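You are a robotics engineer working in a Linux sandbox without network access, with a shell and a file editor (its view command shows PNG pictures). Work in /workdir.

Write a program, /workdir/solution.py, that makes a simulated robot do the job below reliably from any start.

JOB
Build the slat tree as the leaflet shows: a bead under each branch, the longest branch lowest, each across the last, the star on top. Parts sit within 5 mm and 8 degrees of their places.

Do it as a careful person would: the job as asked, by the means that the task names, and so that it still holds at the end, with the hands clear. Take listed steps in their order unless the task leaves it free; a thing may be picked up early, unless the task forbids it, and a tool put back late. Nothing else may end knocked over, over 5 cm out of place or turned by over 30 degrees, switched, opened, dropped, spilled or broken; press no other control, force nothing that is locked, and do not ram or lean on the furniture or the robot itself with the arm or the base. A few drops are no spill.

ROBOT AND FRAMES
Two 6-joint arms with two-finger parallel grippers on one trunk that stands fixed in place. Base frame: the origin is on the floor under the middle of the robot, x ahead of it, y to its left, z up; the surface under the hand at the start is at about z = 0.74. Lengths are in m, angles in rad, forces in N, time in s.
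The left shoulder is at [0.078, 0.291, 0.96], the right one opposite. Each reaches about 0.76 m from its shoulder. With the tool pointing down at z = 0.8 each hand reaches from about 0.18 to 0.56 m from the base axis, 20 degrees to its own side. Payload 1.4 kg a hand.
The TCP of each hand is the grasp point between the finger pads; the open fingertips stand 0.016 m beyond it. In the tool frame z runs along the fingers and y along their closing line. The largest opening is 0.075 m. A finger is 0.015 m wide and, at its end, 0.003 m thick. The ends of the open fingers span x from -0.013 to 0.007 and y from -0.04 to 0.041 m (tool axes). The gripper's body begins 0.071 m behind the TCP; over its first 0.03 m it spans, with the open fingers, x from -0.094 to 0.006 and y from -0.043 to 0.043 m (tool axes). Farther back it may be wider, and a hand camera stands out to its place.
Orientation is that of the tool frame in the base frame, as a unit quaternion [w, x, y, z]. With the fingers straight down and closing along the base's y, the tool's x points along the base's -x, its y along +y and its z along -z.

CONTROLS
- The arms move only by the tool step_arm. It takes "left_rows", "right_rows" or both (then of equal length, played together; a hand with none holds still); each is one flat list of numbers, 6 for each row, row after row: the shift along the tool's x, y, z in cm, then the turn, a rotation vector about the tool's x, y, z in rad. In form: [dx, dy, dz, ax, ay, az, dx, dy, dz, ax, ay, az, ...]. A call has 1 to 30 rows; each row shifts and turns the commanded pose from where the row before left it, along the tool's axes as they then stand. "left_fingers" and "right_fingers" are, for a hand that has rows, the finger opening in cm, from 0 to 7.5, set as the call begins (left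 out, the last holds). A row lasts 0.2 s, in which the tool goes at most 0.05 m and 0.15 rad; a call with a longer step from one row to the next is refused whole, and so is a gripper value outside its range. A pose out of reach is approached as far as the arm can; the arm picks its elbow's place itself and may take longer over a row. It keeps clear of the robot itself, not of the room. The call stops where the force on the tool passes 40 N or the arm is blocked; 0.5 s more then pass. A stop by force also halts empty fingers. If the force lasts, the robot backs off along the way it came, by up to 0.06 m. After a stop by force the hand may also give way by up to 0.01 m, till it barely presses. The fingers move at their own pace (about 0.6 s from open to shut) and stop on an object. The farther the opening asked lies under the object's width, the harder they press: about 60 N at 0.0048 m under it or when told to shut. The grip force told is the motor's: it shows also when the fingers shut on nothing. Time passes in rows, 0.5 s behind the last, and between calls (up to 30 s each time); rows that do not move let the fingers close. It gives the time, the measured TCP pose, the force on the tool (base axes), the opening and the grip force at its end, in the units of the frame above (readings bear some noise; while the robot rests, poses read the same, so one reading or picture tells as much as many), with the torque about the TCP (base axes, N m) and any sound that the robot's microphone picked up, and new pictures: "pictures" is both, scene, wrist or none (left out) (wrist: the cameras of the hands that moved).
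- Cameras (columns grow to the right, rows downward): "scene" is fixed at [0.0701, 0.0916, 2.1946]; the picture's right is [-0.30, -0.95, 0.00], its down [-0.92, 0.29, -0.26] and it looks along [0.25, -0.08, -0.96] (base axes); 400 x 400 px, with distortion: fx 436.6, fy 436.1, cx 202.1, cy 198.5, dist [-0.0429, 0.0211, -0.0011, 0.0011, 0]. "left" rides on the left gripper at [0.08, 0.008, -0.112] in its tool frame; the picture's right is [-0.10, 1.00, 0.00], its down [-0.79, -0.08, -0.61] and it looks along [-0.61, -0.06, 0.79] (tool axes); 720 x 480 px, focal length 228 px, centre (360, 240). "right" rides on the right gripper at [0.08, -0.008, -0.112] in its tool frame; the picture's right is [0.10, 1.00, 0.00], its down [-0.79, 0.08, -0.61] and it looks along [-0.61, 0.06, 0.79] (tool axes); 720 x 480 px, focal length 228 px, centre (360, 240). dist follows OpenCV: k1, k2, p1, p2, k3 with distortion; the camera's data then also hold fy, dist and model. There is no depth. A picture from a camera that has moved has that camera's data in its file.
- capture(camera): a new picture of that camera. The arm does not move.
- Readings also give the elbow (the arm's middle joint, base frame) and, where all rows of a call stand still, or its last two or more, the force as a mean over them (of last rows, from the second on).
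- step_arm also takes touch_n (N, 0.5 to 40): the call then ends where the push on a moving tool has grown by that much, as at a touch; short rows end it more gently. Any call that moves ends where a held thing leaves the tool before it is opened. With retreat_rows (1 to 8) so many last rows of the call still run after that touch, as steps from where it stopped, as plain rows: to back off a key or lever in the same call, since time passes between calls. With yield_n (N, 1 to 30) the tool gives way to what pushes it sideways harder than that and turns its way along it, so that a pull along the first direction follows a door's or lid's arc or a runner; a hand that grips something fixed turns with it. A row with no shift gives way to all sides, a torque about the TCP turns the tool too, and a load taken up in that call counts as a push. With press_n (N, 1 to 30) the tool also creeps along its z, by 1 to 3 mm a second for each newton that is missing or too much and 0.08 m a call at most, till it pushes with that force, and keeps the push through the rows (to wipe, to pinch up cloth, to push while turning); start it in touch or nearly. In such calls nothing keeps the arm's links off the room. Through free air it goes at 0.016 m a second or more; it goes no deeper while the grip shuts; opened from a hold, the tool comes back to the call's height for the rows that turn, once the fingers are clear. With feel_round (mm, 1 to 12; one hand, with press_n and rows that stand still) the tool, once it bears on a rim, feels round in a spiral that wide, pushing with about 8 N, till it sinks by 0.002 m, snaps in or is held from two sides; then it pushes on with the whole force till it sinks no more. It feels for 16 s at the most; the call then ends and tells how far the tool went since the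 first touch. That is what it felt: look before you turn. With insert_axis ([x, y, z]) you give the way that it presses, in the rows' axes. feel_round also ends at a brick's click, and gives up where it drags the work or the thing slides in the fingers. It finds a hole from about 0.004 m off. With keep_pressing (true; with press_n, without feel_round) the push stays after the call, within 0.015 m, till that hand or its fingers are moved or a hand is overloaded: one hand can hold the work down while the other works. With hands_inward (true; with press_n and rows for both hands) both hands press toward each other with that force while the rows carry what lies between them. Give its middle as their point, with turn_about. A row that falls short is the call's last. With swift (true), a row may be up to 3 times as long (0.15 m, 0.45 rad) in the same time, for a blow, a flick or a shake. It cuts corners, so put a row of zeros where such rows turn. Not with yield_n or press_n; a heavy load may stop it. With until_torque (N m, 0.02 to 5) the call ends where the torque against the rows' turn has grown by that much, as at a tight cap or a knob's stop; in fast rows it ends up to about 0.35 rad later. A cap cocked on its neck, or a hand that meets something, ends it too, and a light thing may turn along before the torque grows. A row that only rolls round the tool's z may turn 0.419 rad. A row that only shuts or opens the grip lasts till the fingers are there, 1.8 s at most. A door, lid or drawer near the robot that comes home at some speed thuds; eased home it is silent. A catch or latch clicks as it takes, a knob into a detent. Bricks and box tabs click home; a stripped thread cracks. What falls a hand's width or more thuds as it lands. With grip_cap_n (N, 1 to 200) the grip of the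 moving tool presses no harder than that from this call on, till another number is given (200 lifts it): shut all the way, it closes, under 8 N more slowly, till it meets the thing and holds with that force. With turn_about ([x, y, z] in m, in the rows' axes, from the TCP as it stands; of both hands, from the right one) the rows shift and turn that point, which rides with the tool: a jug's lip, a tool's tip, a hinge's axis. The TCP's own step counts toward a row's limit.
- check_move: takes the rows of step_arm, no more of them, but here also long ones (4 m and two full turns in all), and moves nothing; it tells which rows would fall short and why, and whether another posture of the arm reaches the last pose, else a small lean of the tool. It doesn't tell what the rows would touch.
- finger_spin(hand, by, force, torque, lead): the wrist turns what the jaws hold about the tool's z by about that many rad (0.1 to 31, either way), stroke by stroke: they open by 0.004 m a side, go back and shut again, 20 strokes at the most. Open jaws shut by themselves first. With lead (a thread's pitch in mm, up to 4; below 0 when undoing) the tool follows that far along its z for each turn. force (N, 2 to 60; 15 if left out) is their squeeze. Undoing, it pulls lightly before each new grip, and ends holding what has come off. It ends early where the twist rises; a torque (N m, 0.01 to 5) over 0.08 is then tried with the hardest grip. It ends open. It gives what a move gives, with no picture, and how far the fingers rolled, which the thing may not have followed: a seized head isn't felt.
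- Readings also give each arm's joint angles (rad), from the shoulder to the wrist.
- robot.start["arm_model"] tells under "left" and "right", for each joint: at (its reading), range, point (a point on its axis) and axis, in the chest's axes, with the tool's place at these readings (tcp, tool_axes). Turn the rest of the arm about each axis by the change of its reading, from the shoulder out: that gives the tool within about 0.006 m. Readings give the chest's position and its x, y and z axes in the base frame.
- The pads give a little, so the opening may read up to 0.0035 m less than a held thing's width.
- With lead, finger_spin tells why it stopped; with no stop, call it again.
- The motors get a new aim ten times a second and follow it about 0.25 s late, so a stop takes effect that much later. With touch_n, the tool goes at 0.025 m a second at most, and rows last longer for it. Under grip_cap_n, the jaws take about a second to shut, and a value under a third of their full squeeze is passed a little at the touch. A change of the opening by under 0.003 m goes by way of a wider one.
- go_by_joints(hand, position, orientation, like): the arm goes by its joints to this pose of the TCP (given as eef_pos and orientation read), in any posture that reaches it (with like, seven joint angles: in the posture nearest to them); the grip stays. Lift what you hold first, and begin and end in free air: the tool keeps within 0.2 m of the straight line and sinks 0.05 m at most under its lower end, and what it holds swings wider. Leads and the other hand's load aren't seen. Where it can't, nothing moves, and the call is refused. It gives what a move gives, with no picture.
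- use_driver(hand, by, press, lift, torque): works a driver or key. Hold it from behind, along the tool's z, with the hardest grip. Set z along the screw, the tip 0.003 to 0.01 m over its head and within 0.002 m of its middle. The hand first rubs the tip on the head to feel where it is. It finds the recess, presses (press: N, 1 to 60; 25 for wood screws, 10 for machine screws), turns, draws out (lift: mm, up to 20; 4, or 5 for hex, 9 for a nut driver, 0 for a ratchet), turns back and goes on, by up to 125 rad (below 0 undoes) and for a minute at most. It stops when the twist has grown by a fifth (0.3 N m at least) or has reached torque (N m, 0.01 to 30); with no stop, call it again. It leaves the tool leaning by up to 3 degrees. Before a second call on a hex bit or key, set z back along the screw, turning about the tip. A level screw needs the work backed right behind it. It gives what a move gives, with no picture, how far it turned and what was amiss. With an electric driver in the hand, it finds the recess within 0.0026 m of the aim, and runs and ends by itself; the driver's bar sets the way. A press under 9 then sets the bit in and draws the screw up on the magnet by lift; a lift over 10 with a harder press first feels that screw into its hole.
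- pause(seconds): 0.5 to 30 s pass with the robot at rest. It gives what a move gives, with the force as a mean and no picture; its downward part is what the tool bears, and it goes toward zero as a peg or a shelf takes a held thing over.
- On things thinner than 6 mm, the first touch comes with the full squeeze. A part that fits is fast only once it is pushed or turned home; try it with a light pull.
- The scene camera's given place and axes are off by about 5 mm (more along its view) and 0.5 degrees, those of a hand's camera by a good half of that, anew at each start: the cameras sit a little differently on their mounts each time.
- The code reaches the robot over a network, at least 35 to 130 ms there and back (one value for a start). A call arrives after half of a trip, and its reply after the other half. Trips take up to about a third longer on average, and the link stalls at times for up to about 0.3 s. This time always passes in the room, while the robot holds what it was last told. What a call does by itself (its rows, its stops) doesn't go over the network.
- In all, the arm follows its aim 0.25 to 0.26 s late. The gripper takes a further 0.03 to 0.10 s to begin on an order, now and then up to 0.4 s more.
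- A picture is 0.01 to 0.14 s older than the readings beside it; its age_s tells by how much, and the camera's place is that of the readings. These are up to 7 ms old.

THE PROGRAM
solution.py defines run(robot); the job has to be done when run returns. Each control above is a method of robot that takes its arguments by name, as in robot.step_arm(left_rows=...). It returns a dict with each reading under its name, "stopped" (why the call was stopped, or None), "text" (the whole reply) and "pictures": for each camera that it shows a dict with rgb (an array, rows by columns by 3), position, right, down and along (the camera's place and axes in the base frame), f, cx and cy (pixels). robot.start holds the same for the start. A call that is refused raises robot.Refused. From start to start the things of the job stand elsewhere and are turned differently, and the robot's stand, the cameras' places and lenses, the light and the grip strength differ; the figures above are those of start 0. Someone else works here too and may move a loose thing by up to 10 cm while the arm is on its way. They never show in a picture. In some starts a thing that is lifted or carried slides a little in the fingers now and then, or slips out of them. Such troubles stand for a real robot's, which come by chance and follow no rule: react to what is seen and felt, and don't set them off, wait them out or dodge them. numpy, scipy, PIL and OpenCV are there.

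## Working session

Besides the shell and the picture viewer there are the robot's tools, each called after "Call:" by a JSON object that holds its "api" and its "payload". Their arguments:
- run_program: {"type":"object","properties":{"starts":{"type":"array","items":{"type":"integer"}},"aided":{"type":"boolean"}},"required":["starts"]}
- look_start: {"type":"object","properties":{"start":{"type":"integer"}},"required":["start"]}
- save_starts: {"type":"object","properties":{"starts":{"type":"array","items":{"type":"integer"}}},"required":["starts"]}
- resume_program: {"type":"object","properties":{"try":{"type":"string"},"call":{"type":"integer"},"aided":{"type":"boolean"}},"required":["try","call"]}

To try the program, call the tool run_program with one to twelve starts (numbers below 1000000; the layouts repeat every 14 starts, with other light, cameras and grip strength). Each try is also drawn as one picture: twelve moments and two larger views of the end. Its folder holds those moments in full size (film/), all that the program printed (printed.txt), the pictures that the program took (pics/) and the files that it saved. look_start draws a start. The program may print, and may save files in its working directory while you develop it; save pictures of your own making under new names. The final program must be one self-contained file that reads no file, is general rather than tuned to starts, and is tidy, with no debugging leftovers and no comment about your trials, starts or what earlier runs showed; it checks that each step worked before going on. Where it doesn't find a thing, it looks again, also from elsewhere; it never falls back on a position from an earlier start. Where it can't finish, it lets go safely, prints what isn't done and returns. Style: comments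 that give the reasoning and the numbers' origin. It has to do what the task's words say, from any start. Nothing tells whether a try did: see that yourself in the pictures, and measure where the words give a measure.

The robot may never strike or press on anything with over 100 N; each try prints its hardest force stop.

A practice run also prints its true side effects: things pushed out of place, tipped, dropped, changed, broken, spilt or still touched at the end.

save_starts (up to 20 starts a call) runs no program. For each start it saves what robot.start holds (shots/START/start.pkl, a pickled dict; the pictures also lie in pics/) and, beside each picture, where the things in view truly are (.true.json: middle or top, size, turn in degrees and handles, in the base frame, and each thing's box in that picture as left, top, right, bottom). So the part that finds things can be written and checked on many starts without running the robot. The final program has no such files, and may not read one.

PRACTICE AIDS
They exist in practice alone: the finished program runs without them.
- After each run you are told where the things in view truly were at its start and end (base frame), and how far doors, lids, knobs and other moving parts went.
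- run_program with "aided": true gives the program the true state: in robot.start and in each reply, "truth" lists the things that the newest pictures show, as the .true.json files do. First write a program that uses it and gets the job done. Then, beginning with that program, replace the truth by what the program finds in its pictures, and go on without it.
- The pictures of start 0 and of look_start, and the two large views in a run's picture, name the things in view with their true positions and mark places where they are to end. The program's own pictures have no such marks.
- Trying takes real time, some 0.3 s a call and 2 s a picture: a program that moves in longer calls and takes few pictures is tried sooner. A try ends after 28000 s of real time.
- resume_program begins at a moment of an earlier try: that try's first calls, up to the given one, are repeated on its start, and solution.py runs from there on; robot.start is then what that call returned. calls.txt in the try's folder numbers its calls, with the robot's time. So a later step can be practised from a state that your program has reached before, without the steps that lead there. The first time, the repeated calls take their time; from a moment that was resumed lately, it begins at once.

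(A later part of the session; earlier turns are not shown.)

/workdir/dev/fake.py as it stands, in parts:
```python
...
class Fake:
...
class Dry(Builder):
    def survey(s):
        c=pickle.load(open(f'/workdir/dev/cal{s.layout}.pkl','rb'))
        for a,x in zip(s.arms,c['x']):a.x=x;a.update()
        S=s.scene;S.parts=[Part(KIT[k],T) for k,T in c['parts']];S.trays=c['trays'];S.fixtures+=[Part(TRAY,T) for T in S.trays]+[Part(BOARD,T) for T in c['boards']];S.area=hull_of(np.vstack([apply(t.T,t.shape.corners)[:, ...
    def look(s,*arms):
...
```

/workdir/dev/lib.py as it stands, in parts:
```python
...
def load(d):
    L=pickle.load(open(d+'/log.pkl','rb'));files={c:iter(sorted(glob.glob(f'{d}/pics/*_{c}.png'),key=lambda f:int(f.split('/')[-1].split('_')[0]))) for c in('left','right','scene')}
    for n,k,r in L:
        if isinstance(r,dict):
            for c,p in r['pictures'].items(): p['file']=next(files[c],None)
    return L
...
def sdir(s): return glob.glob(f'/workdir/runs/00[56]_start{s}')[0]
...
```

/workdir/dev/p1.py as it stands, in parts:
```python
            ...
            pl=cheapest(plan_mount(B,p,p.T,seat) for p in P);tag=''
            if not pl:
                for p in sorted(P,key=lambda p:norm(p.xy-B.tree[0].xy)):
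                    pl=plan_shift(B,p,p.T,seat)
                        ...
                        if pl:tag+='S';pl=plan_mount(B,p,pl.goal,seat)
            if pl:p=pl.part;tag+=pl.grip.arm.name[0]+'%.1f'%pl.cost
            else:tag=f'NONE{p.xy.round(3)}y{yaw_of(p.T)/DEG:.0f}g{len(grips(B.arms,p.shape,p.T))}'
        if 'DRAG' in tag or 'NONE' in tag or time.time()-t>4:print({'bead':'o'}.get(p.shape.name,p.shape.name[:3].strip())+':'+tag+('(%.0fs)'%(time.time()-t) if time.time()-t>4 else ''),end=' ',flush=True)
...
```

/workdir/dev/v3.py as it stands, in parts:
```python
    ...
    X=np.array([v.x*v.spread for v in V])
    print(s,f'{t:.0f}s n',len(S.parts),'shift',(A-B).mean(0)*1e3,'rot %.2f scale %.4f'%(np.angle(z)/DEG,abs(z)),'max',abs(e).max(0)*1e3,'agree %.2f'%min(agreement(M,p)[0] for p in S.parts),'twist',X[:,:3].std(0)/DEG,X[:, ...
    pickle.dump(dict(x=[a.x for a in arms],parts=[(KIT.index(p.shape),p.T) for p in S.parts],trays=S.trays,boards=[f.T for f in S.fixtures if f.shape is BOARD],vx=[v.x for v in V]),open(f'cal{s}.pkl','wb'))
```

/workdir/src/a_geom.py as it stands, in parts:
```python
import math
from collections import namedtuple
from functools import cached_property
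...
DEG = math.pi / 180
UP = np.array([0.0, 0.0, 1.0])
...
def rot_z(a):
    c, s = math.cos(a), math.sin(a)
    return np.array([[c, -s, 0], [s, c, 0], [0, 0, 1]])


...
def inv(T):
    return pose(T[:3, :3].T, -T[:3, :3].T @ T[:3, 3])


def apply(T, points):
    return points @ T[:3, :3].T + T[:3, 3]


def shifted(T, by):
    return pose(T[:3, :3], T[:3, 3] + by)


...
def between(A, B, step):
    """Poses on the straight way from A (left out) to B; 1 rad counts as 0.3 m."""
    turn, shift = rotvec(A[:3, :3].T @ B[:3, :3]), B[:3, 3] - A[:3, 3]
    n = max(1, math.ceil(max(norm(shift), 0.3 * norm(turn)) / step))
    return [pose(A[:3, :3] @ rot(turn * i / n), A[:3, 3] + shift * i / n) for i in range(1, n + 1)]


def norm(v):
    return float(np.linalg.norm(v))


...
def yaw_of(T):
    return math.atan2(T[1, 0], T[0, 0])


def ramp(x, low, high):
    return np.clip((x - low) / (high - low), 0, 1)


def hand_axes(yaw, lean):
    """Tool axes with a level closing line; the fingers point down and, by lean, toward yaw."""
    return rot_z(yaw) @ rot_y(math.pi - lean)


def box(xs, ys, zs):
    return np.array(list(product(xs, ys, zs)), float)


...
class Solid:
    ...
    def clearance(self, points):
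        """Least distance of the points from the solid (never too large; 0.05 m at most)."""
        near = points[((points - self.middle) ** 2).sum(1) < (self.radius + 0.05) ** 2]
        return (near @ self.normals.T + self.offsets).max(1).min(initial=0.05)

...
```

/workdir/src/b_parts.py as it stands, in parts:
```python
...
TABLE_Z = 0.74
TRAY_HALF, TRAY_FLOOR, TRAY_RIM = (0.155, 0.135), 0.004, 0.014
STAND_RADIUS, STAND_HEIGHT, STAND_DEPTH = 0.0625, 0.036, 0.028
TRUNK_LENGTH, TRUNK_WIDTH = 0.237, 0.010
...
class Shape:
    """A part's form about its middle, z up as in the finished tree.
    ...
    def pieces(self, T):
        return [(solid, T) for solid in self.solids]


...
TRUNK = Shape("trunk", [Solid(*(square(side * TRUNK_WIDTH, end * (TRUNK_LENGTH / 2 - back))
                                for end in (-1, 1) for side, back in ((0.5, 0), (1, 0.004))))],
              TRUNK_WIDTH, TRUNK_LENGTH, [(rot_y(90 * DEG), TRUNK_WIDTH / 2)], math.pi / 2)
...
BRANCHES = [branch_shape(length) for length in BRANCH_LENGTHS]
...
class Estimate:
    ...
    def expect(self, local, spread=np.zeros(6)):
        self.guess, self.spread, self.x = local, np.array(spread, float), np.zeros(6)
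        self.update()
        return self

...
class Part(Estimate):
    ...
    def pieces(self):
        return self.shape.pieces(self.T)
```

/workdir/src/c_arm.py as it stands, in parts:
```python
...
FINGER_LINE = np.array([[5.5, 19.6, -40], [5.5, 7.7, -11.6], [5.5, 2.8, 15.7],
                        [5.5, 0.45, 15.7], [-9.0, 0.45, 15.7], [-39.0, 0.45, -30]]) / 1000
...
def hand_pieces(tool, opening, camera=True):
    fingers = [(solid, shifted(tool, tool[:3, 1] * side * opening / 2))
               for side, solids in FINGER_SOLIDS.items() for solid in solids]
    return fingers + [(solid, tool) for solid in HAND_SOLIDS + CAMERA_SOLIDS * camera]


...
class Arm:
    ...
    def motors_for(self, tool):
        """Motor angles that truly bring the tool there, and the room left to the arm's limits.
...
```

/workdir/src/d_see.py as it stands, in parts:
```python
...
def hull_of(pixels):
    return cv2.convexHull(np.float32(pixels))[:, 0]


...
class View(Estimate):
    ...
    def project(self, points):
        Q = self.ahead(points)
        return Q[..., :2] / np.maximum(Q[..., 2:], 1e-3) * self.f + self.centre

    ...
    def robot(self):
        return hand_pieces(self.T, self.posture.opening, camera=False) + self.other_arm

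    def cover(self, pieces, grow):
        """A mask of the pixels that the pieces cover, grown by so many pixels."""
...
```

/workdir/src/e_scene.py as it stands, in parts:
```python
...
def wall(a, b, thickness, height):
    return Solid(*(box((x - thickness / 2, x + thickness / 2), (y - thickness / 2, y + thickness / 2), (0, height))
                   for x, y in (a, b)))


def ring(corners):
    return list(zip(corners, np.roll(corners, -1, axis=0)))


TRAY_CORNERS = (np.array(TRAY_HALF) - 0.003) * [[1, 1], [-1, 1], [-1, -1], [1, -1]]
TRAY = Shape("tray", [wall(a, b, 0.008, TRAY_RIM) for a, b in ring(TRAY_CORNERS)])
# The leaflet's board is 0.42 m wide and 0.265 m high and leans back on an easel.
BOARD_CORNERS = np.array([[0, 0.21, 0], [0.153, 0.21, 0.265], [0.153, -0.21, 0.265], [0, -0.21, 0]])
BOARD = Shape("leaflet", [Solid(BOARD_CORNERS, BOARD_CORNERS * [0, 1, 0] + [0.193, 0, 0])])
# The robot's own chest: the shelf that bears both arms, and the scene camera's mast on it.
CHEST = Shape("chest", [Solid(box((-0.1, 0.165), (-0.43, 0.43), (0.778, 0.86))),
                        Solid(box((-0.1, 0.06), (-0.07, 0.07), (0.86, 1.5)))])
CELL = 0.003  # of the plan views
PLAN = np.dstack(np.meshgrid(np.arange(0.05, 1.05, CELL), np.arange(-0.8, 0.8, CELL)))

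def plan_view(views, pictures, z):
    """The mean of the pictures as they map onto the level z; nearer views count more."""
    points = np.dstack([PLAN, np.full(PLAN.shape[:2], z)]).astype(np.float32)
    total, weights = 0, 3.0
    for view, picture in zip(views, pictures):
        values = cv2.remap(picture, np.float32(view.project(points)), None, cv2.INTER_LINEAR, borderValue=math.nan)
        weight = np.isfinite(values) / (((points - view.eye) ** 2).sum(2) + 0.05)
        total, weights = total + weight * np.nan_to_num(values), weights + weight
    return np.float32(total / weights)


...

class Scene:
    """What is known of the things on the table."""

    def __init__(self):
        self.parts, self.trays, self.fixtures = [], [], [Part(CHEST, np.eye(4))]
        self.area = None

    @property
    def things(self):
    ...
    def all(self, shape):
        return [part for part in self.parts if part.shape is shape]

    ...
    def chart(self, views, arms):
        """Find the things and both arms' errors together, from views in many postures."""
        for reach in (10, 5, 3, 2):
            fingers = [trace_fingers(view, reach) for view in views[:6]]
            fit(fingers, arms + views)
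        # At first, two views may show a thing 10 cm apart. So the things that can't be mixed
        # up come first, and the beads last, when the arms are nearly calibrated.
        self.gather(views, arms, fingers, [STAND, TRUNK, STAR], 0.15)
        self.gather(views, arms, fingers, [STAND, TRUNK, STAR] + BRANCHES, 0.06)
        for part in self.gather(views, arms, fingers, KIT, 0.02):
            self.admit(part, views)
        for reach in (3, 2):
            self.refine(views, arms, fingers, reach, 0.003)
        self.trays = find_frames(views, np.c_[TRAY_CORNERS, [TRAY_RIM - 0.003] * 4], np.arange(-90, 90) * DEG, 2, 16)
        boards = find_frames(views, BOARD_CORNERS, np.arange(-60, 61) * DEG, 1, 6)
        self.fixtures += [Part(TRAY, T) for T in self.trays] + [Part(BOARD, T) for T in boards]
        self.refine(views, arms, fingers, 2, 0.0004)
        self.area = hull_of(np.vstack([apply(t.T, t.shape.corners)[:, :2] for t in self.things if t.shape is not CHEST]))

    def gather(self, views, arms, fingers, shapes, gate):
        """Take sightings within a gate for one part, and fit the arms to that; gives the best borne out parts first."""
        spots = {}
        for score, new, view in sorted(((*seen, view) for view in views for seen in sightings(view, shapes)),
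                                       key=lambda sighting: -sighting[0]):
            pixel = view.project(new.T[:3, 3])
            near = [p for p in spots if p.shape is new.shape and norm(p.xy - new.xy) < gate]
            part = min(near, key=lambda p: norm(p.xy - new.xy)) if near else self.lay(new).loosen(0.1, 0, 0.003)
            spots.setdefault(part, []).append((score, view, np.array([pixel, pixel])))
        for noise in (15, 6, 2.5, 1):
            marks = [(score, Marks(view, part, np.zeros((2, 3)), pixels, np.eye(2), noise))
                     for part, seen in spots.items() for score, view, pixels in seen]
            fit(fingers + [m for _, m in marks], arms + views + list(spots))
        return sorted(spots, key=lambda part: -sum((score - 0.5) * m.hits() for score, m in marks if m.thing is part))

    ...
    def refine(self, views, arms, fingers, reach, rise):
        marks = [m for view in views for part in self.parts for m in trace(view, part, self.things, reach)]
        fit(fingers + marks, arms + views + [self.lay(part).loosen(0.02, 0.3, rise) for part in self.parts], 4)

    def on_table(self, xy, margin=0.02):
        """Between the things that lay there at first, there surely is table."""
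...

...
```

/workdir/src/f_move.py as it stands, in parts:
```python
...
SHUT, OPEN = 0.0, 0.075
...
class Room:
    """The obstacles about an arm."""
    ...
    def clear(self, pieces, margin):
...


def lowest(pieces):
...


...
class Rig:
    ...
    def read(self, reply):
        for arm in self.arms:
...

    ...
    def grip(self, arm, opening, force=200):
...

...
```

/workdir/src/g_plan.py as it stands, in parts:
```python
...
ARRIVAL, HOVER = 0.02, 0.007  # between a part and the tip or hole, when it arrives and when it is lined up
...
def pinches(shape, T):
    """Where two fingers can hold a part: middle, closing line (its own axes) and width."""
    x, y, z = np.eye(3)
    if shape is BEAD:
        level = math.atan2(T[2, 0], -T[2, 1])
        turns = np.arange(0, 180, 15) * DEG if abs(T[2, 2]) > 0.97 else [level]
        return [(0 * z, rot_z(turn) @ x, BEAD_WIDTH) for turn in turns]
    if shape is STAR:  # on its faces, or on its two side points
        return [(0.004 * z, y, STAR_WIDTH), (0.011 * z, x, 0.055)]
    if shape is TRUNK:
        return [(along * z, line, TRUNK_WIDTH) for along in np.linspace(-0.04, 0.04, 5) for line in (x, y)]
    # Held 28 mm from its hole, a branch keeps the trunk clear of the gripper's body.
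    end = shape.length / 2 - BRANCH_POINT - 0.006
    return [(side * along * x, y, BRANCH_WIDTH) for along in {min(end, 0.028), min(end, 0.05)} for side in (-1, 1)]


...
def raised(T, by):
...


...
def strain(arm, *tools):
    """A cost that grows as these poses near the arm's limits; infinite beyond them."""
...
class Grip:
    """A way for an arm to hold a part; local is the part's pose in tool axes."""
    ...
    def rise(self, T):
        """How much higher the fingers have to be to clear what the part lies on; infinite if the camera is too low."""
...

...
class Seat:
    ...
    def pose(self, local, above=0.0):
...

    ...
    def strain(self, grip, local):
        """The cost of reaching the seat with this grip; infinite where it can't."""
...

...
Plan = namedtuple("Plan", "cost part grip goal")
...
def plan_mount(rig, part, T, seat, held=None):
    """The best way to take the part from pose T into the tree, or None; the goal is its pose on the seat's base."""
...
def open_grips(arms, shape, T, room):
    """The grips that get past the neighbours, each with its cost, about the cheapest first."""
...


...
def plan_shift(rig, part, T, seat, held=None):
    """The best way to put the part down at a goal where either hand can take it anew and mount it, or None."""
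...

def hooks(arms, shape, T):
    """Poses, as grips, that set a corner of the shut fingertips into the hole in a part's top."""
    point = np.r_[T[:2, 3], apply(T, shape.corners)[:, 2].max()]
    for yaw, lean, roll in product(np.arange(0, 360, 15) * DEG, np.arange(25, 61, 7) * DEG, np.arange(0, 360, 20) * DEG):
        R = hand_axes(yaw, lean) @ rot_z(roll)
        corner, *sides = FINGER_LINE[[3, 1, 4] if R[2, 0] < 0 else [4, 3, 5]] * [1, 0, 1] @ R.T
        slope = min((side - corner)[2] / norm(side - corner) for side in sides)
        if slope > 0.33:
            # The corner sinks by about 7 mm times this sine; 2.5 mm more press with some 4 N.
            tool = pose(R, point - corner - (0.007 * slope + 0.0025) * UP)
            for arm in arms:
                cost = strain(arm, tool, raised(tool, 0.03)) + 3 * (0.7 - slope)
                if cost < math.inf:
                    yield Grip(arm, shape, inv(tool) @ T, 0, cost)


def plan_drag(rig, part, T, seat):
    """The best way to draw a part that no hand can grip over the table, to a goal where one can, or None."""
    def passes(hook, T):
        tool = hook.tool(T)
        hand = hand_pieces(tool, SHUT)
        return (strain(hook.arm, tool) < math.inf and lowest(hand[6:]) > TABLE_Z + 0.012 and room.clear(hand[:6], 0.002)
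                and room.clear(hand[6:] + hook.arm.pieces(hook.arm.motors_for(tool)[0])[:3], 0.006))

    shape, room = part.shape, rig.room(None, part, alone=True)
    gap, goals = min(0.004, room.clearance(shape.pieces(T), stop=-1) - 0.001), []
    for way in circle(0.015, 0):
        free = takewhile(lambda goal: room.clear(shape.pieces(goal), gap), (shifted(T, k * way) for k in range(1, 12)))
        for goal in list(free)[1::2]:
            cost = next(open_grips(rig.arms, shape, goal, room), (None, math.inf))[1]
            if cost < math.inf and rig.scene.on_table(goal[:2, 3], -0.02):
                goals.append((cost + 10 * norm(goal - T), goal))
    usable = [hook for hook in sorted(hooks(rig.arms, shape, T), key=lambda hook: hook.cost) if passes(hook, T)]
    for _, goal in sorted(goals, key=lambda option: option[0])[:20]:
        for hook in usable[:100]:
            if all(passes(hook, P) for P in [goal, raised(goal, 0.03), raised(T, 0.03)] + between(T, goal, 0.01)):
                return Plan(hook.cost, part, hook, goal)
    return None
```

View /workdir/v1.png

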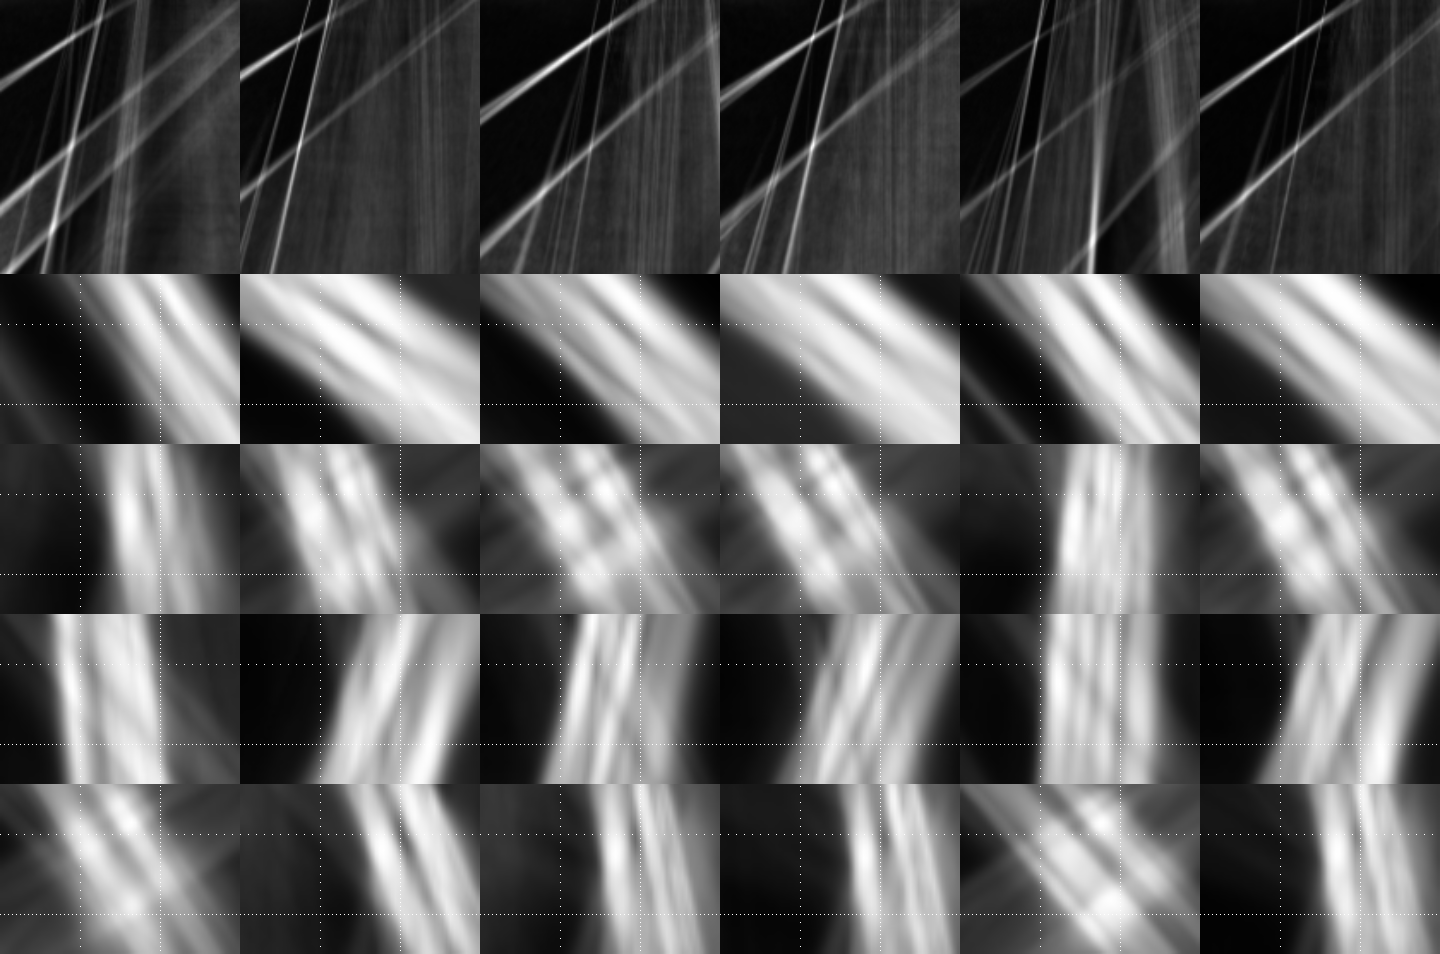

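```bash
cd /workdir && python3 - <<'E'
s=open('/workdir/src/e_scene.py').read()
a=s.index('def plan_view');b=s.index('class Scene')
s=s[:a]+'''class EdgeMap:
    """Finds the grey fixtures: only where their edges truly are do all pictures have edges."""

    def __init__(self, views):
        self.edges = {}
        for view in views:
            light = np.log(cv2.GaussianBlur(view.maps[..., 0], (0, 0), 1.0) + 10)
            self.edges[view] = np.where(view.cover(view.robot(), 3), np.nan, ramp(np.hypot(*np.gradient(light)), 0.015, 0.08))

    def at(self, points):
        """The pictures' mean edge strength at a table of points; nearer views count more."""
        total, weights = 0, 3.0
        for view, edges in self.edges.items():
            values = cv2.remap(edges, np.float32(view.project(points)), None, cv2.INTER_LINEAR, borderValue=math.nan)
            weight = np.isfinite(values) / (((points - view.eye) ** 2).sum(2) + 0.05)
            total, weights = total + weight * np.nan_to_num(values), weights + weight
        return np.float32(total / weights)

    def near(self, T, points, xs, ys):
        """The best pose for points on a thing's edges, within so many mm and a degree of T."""
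        poses = [T @ pose(rot_z(turn * DEG / 2), [x / 1000, y / 1000, 0])
                 for x, y, turn in product(range(-xs, xs + 1), range(-ys, ys + 1), range(-2, 3))]
        return poses[self.at(np.array([apply(P, points) for P in poses])).mean(1).argmax()]

    def find(self, points, yaws, count):
        """The best poses on the table for points on a thing's edges."""
        pad, (rows, columns) = 100, PLAN.shape[:2]
        levels = {z: np.pad(self.at(np.insert(PLAN, 2, TABLE_Z + z, axis=2)), pad) for z in set(points[:, 2])}
        best, best_yaw = np.zeros((rows, columns)), np.zeros((rows, columns))
        for yaw in yaws:
            cells = pad + np.round(points @ rot_z(yaw).T / CELL).astype(int)
            score = sum(levels[z][j:j + rows, i:i + columns] for (i, j, _), z in zip(cells, points[:, 2])) / len(points)
            best_yaw[score > best] = yaw
            best = np.maximum(best, score)
        found = []
        while len(found) < count and best.max() > 0.3:
            at = np.unravel_index(best.argmax(), best.shape)
            found.append(self.near(pose(rot_z(best_yaw[at]), [*PLAN[at], TABLE_Z]), points, 4, 4))
            best[np.linalg.norm(PLAN - PLAN[at], axis=2) < 0.26] = 0
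        return found


'''+s[b:]
s=s.replace('''TRAY_CORNERS = (np.array(TRAY_HALF) - 0.003) * [[1, 1], [-1, 1], [-1, -1], [1, -1]]
TRAY = Shape("tray", [wall(a, b, 0.008, TRAY_RIM) for a, b in ring(TRAY_CORNERS)])
''','''def dotted(corners, count):
    return np.vstack([np.linspace(a, b, count, endpoint=False) for a, b in ring(corners)]).round(5)


def tray_corners(grow):
    return np.c_[np.add(TRAY_HALF, grow) * [[1, 1], [-1, 1], [-1, -1], [1, -1]], [TRAY_RIM - 0.004] * 4]


TRAY = Shape("tray", [wall(a, b, 0.008, TRAY_RIM) for a, b in ring(tray_corners(0))])
TRAY_EDGES = np.vstack([dotted(tray_corners(grow), 12) for grow in (-0.003, 0.003)])
''').replace('for x, y in (a, b)','for x, y, _ in (a, b)')
s=s.replace('''box((-0.1, 0.165), (-0.43, 0.43), (0.778, 0.86))''','''box((-0.1, 0.164), (-0.43, 0.43), (0.79, 0.86))''')
s=s.replace('''CELL = 0.003''','''CHEST_EDGES = box([0.163], np.linspace(-0.25, 0.25, 30), (0.794, 0.858))
CELL = 0.003''')
a=s.index('        self.trays = find_frames');b=s.index('        self.refine(views, arms, fingers, 2, 0.0004)')
s=s[:a]+'''        edges = EdgeMap(views)
        self.trays = edges.find(TRAY_EDGES, np.arange(-90, 90) * DEG, 2)
        self.refine(views, arms, fingers, 2, 0.0004)
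        self.trays = [edges.near(T, TRAY_EDGES, 4, 4) for T in self.trays]
        self.fixtures = [Part(TRAY, T) for T in self.trays]
        self.fixtures += [Part(BOARD, T) for T in edges.find(dotted(BOARD_CORNERS, 6), np.arange(-60, 61) * DEG, 1)]
        self.area = hull_of(np.vstack([apply(thing.T, thing.shape.corners)[:, :2] for thing in self.things]))
        self.fixtures.append(Part(CHEST, edges.near(np.eye(4), CHEST_EDGES, 35, 0)))

'''+s[s.index('    def gather('):]
s=s.replace('''        self.parts, self.trays, self.fixtures = [], [], [Part(CHEST, np.eye(4))]
        self.area = None
''','''        self.parts, self.trays, self.fixtures, self.area = [], [], [], None
''')
open('/workdir/src/e_scene.py','w').write(s)
s=open('/workdir/src/b_parts.py').read().replace('(0.155, 0.135), 0.004','(0.15, 0.13), 0.004');open('/workdir/src/b_parts.py','w').write(s)
s=open('/workdir/dev/v3.py').read().replace("trays=S.trays,","trays=S.trays,chest=S.fixtures[-1].T,area=S.area,").replace("'rot %.2f scale","'chest',S.fixtures[-1].T[0,3].round(3),len(S.fixtures),'rot %.2f scale");open('/workdir/dev/v3.py','w').write(s)
s=open('/workdir/dev/fake.py').read();a=s.index(';S.area=');b=s.index('\n',a);s=s[:a]+"+[Part(CHEST,c['chest'])];S.area=c['area']"+s[b:];open('/workdir/dev/fake.py','w').write(s)

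s=open('/workdir/src/g_plan.py').read()
a=s.index('def plan_drag(')
s=s[:a]+'''def drag_way(rig, part, room):
    """The poses on the shortest free way over the table to a place where the part is easy to grip."""
    shape, T = part.shape, part.T
    gap = min(0.005, room.clearance(shape.pieces(T), stop=-1) - 0.002)
    queue, tried = [(0, [(0, 0)])], set()
    while queue and queue[0][0] < 0.5:
        length, cells = heapq.heappop(queue)
        if cells[-1] not in tried:
            tried.add(cells[-1])
            way = [shifted(T, rot_z(yaw_of(T)) @ [*cell, 0] * 0.015) for cell in cells]
            if length and not (rig.scene.on_table(way[-1][:2, 3], 0) and room.clear(shape.pieces(way[-1]), gap)):
                continue
            if length > 0.02 and any(cost < 1.2 for _, cost in islice(open_grips(rig.arms, shape, way[-1], room), 3)):
                return way
            for step in product((-1, 0, 1), repeat=2):
                heapq.heappush(queue, (length + 0.015 * norm(step), cells + [tuple(np.add(cells[-1], step))]))
    return []


def plan_drag(rig, part):
    """The first straight pull toward a place where the part can be gripped, or None."""
    def passes(hook, T):
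        tool = hook.tool(T)
        hand = hand_pieces(tool, SHUT)
        return (strain(hook.arm, tool) < math.inf and lowest(hand[6:]) > TABLE_Z + 0.012 and room.clear(hand[:6], 0.002)
                and room.clear(hand[6:] + hook.arm.pieces(hook.arm.motors_for(tool)[0])[:3], 0.006))

    shape, T, room = part.shape, part.T, rig.room(None, part, alone=True)
    way = drag_way(rig, part, room)[:9]
    gap = min((room.clearance(shape.pieces(P), 0.005, -1) for P in way), default=0) - 0.002
    usable = [hook for hook in sorted(hooks(rig.arms, shape, T), key=lambda hook: hook.cost) if passes(hook, T)] if way else []
    for goal in way[:0:-1]:
        line = between(T, goal, 0.01)
        if all(room.clear(shape.pieces(P), gap) for P in line):
            for hook in usable[:200]:
                if all(passes(hook, P) for P in [raised(goal, 0.03), raised(T, 0.03)] + line[::-1]):
                    return Plan(hook.cost, part, hook, goal)
    return None


'''
s=s.replace('for along in {min(end, 0.028), min(end, 0.05)}','for along in {min(end, 0.028), min(end, 0.05), end}')
open('/workdir/src/g_plan.py','w').write(s)
s=open('/workdir/src/a_geom.py').read().replace('import math\n','import heapq\nimport math\n');open('/workdir/src/a_geom.py','w').write(s)
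s=open('/workdir/dev/p1.py').read()
a=s.index("            if not pl:\n                d=plan_drag");b=s.index("            if pl:p=pl.part")
s=s[:a]+'''            for _ in range(6):
                d=not pl and plan_drag(B,p)
                if not d:break
                R=d.grip.tool(p.T)[:3,:3];tag+=f'DRAG{d.grip.arm.name[0]}{d.cost:.1f}{((d.goal-p.T)[:2,3]*1e3).round()}';p.expect(d.goal)
                pl=plan_mount(B,p,d.goal,seat)
                if not pl:
                    pl=plan_shift(B,p,d.goal,seat)
                    if pl:tag+='S';pl=plan_mount(B,p,pl.goal,seat)
'''+s[b:]
open('/workdir/dev/p1.py','w').write(s)
E
bash dev/par.sh v3.py | grep -v 'no truth' | cut -c1-75; bash dev/par.sh p1.py
```

```text
0 14s n 17 shift [-6.657 -0.806 -0.008] chest -0.006 4 rot -0.20 scale 1.00
1 15s n 17 shift [-13.431  -0.108  -0.005] chest -0.013 4 rot -0.05 scale 1
2 14s n 16 shift [-11.709   4.89    0.001] chest -0.013 4 rot -0.56 scale 0
3 15s n 17 shift [ 1.139 -0.745 -0.039] chest 0.001 4 rot -0.19 scale 0.999
4 14s n 17 shift [-6.749  0.451  0.   ] chest -0.006 4 rot -0.19 scale 1.00
5 13s n 17 shift [-0.018  2.179  0.001] chest 0.0 4 rot -0.18 scale 1.0006 
6 13s n 17 shift [-10.935  -0.301   0.001] chest -0.011 4 rot -0.04 scale 1
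7 14s n 17 shift [-0.079  4.572  0.   ] chest 0.0 4 rot -0.31 scale 1.0017 
8 14s n 17 shift [ 2.63  -0.913  0.   ] chest 0.003 4 rot 0.12 scale 1.0009
9 12s n 17 shift [-4.765  0.466  0.001] chest -0.004 4 rot 0.19 scale 1.000
10 15s n 17 shift [-19.373   3.259   0.001] chest -0.019 4 rot -0.11 scale 
11 14s n 17 shift [-9.222 -0.061  0.001] chest -0.009 4 rot 0.24 scale 1.00
12 13s n 17 shift [ 1.192 -1.564 -0.015] chest 0.002 4 rot 0.23 scale 1.002
13 13s n 17 shift [11.245 -0.309  0.   ] chest 0.011 4 rot 0.05 scale 1.000
0: o:Slr0.7(16s) 20s
1: o:Sll0.7(7s) 158:DRAGl0.2[-60. -48.]Sr0.8 15s
2: o:Sll0.7(4s) 136:DRAGl0.8[  -0. -120.]DRAGr0.2[ -0. -45.]DRAGl0.4[ 45. -15.]Sr0.8(9s) 20s
3: o:Srr0.7(5s) 48:DRAGl0.7[-16.  14.]l1.1 9s
4: o:Srl0.7(5s) 180:DRAGl0.1[-44.  -8.]l1.6 11s
5: 158:NONE[0.747 0.392]y113g0 114:DRAGl0.1[-12. -18.]l1.4 7s
6: o:Sll0.7(6s) 158:DRAGl0.2[-5. 21.]l1.5 10s
7: o:Srr0.7(10s) 48:DRAGl0.6[-27.  20.]Sr0.5 18s
8: o:Sll0.7(14s) 180:NONE[0.671 0.053]y85g0 158:DRAGl0.1[-30.   0.]Sr0.8 92:DRAGl0.1[-33.  -6.]Sl0.7 27s
9: o:Slr0.7(6s) 11s
10: o:Srr0.7(7s) 13s
11: 13s
12: 158:DRAGl0.1[-45.   0.]Sr1.2 7s
13: o:Srr0.7(15s) 48:DRAGl0.7[-19.   9.]l1.2 19s
```

```bash
cd /workdir && python3 - <<'E'
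s=open('/workdir/src/g_plan.py').read()
a=s.index('def hooks(')
s=s[:a]+'''def tips(arms, shape, T, point, sink):
    """Poses, as grips, that set a corner of the shut fingertips at a point, or into a hole there; the best first."""
    found = []
    for yaw, lean, roll in product(np.arange(0, 360, 15) * DEG, np.arange(25, 61, 7) * DEG, np.arange(0, 360, 20) * DEG):
        R = hand_axes(yaw, lean) @ rot_z(roll)
        corner, *sides = FINGER_LINE[[3, 1, 4] if R[2, 0] < 0 else [4, 3, 5]] * [1, 0, 1] @ R.T
        slope = min((side - corner)[2] / norm(side - corner) for side in sides)
        if slope > 0.33:
            # In a hole the corner sinks by about 7 mm times this sine; 2.5 mm more press with some 4 N.
            tool = pose(R, point - corner - sink * (0.007 * slope + 0.0025) * UP)
            found += [Grip(arm, shape, inv(tool) @ T, 0, strain(arm, tool, raised(tool, ARRIVAL)) - 3 * slope) for arm in arms]
    return sorted((tip for tip in found if tip.cost < math.inf), key=lambda tip: tip.cost)


def tip_passes(tip, T, goal, room):
    """Whether the shut hand can come down at T, go straight to the goal and rise."""
    for P in [T, goal, raised(T, ARRIVAL), raised(goal, ARRIVAL)] + between(T, goal, 0.01):
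        tool = tip.tool(P)
        hand = hand_pieces(tool, SHUT)
        if not (strain(tip.arm, tool) < math.inf and lowest(hand[6:]) > TABLE_Z + 0.012 and room.clear(hand[:6], 0.002)
                and room.clear(hand[6:] + tip.arm.pieces(tip.arm.motors_for(tool)[0])[:3], 0.006)):
            return False
    return True


def drag_way(rig, shape, T, room, longest):
    """The poses on the shortest free way over the table to a place where the part is easy to grip."""
    gap = min(0.005, room.clearance(shape.pieces(T), stop=-1) - 0.002)
    queue, tried = [(0, [(0, 0)])], set()
    while queue and queue[0][0] < longest:
        length, cells = heapq.heappop(queue)
        if cells[-1] not in tried:
            tried.add(cells[-1])
            way = [shifted(T, rot_z(yaw_of(T)) @ [*cell, 0] * 0.015) for cell in cells]
            if length and not (rig.scene.on_table(way[-1][:2, 3], 0) and room.clear(shape.pieces(way[-1]), gap)):
                continue
            if length > 0.02 and any(cost < 1.2 for _, cost in islice(open_grips(rig.arms, shape, way[-1], room), 3)):
                return way
            for step in product((-1, 0, 1), repeat=2):
                heapq.heappush(queue, (length + 0.015 * norm(step), cells + [tuple(np.add(cells[-1], step))]))
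    return []


def plan_drag(rig, part):
    """For a part that no hand can grip: the first straight pull, by its hole, toward a better place, or None."""
    shape, T, room = part.shape, part.T, rig.room(None, part, alone=True)
    way = drag_way(rig, shape, T, room, 0.5)[:9] if shape.rims and abs(T[2, 2]) > 0.9 else []
    if way:
        gap = min(room.clearance(shape.pieces(P), 0.005, -1) for P in way) - 0.002
        hooks = [tip for tip in tips(rig.arms, shape, T, T[:3, 3] + shape.height / 2 * UP, True) if tip_passes(tip, T, T, room)]
        for goal in way[:0:-1]:
            if all(room.clear(shape.pieces(P), gap) for P in between(T, goal, 0.01)):
                for hook in hooks:
                    if tip_passes(hook, T, goal, room):
                        return Plan(hook.cost, part, hook, goal)
    return None


def plan_turn(rig, part):
    """For a long part that can't be dragged either: a push at one end that swings it to a better place, or None."""
    shape, T, room = part.shape, part.T, rig.room(None, part, alone=True)
    half = T[:3, 2] * TRUNK_LENGTH / 2 if shape is TRUNK else T[:3, 0] * shape.length / 2
    gap = min(0.005, room.clearance(shape.pieces(T), stop=-1) - 0.002)
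    for angle, end in product(np.array([35, -35, 25, -25, 15, -15]) * DEG, (half, -half) if half.any() else ()):
        # Pushed three quarters of the way out, a slat turns about a point halfway out on its other side.
        spot, pivot = T[:3, 3] + 0.75 * end, T[:3, 3] - 0.5 * end
        swings = [pose(rot_z(share * angle), pivot) @ pose(p=-pivot) for share in np.linspace(0.2, 1, 5)]
        if all(room.clear(shape.pieces(S @ T), gap) for S in swings) and drag_way(rig, shape, swings[-1] @ T, room, 0.08):
            ahead = np.sign(angle) * np.cross(UP, end) / norm(end)
            push, itself = apply(swings[-1], spot) - spot + 0.006 * ahead, Room([part])
            for tip in tips(rig.arms, shape, T, spot - (shape.width / 2 + 0.016) * ahead - 0.002 * UP, False):
                if itself.clear(hand_pieces(tip.tool(T), SHUT), 0.003) and tip_passes(tip, T, shifted(T, push), room):
                    return Plan(tip.cost, part, tip, shifted(T, push))
    return None


'''
open('/workdir/src/g_plan.py','w').write(s)
s=open('/workdir/dev/p1.py').read()
s=s.replace("                if not d:break\n","""                if not d and not pl:
                    d=plan_turn(B,p)
                    if d:tag+=f'TURN{d.grip.arm.name[0]}{d.cost:.1f}{((d.goal-p.T)[:2,3]*1e3).round()}{d.grip.tool(p.T)[:3,3]}';break
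                if not d:break
""")
open('/workdir/dev/p1.py','w').write(s)
E
cd dev; python3 p1.py 5 & python3 p1.py 8 > o2.txt; wait; cat o2.txt
```

```text
5: o:Sll0.7(4s) 158:NONE[0.747 0.392]y113g0 114:DRAGl-2.0[-12. -18.]l1.4 10s
8: o:Sll0.7(15s) 180:NONE[0.671 0.053]y85g0 158:DRAGl-2.0[-30.   0.]Sr0.8 92:DRAGl-2.0[-33.  -6.]Sl0.7 31s
```

```bash
cd /workdir/dev && cat > p5.py <<'E'
from fake import *
for s,k in((5,1),(8,0)):
    R=Fake(load(sdir(s))[0][2]);rig=B=Dry(R);R.rig=B;B.layout=s;B.survey();part=B.scene.all(BRANCHES[k])[0]
    shape, T, room = part.shape, part.T, rig.room(None, part, alone=True);half=T[:3,0]*shape.length/2
    for angle, end in product(np.array([35, -35, 25, -25]) * DEG, (half, -half)):
        spot, pivot = T[:3, 3] + 0.75 * end, T[:3, 3] - 0.5 * end
        swings = [pose(rot_z(share * angle), pivot) @ pose(p=-pivot) for share in np.linspace(0.2, 1, 5)]
        G=swings[-1]@T
        if G[0,3]>T[0,3]:continue
        ahead = np.sign(angle) * np.cross(UP, end) / norm(end)
        push, itself = apply(swings[-1], spot) - spot + 0.006 * ahead, Room([part])
        tp=tips(rig.arms, shape, T, spot - (shape.width / 2 + 0.016) * ahead - 0.002 * UP, False)
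        t2=[t for t in tp if itself.clear(hand_pieces(t.tool(T), SHUT), 0.003)]
        print(s,angle/DEG,end,[round(room.clearance(shape.pieces(S@T)),3) for S in swings[-1:]],len(drag_way(rig,shape,G,room,.08)),len(drag_way(rig,shape,G,room,.3)),[round(c,1) for _,c in islice(open_grips(rig.arms,shape,G,room),1)],len(tp),len(t2),sum(tip_passes(t,T,shifted(T,push),room) for t in t2))
E
python3 p5.py | sed 's/np.float64//g'
```

```text
5 35.0 [-0.031  0.073  0.   ] [(0.015)] 2 2 [0.9] 81 3 0
5 -35.0 [ 0.031 -0.073 -0.   ] [0.02] 0 0 [] 29 0 0
5 25.0 [-0.031  0.073  0.   ] [0.02] 2 2 [1.5] 81 3 0
5 -25.0 [ 0.031 -0.073 -0.   ] [0.02] 0 0 [] 29 0 0
8 35.0 [0.008 0.09  0.   ] [0.02] 2 2 [0.7] 107 13 7
8 -35.0 [-0.008 -0.09  -0.   ] [0.02] 2 2 [0.7] 115 15 1
8 25.0 [0.008 0.09  0.   ] [0.02] 2 2 [1.2] 107 13 8
8 -25.0 [-0.008 -0.09  -0.   ] [(0.009)] 2 2 [1.1] 115 15 1
```

```bash
cd /workdir && python3 - <<'E'
s=open('/workdir/src/g_plan.py').read()
a=s.index('            push, itself = apply');b=s.index('    return None',a)
s=s[:a]+'''            for behind in (0.014, 0.02, 0.026):  # a leaning finger meets the top edge some 10 mm before its tip would
                goal = shifted(T, apply(swings[-1], spot) - spot + (behind - 0.01) * ahead)
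                for tip in tips(rig.arms, shape, T, spot - (shape.width / 2 + behind) * ahead - 0.002 * UP, False):
                    if itself.clear(hand_pieces(tip.tool(T), SHUT), 0.002) and tip_passes(tip, T, goal, room):
                        return Plan(tip.cost, part, tip, goal)
'''+s[b:]
s=s.replace('''    gap = min(0.005, room.clearance(shape.pieces(T), stop=-1) - 0.002)
    for angle''','''    gap, itself = min(0.005, room.clearance(shape.pieces(T), stop=-1) - 0.002), Room([part])
    for angle''')
open('/workdir/src/g_plan.py','w').write(s)
s=open('/workdir/dev/p1.py').read().replace("else:tag=f'NONE","else:tag+=f'NONE");open('/workdir/dev/p1.py','w').write(s)
E
cd dev; python3 p1.py 5 & python3 p1.py 8 > o2.txt; wait; cat o2.txt
```

```text
5: 158:TURNl-0.6[-54. -43.][0.742 0.458 0.757]NONE[0.747 0.392]y113g0 114:DRAGl-2.0[-12. -18.]l1.4 8s
8: o:Sll0.7(13s) 180:TURNl-1.5[-70. -14.][0.696 0.122 0.759]NONE[0.671 0.053]y85g0 158:DRAGl-2.0[-30.   0.]Sr0.8 92:DRAGl-2.0[-33.  -6.]Sl0.7 26s
```

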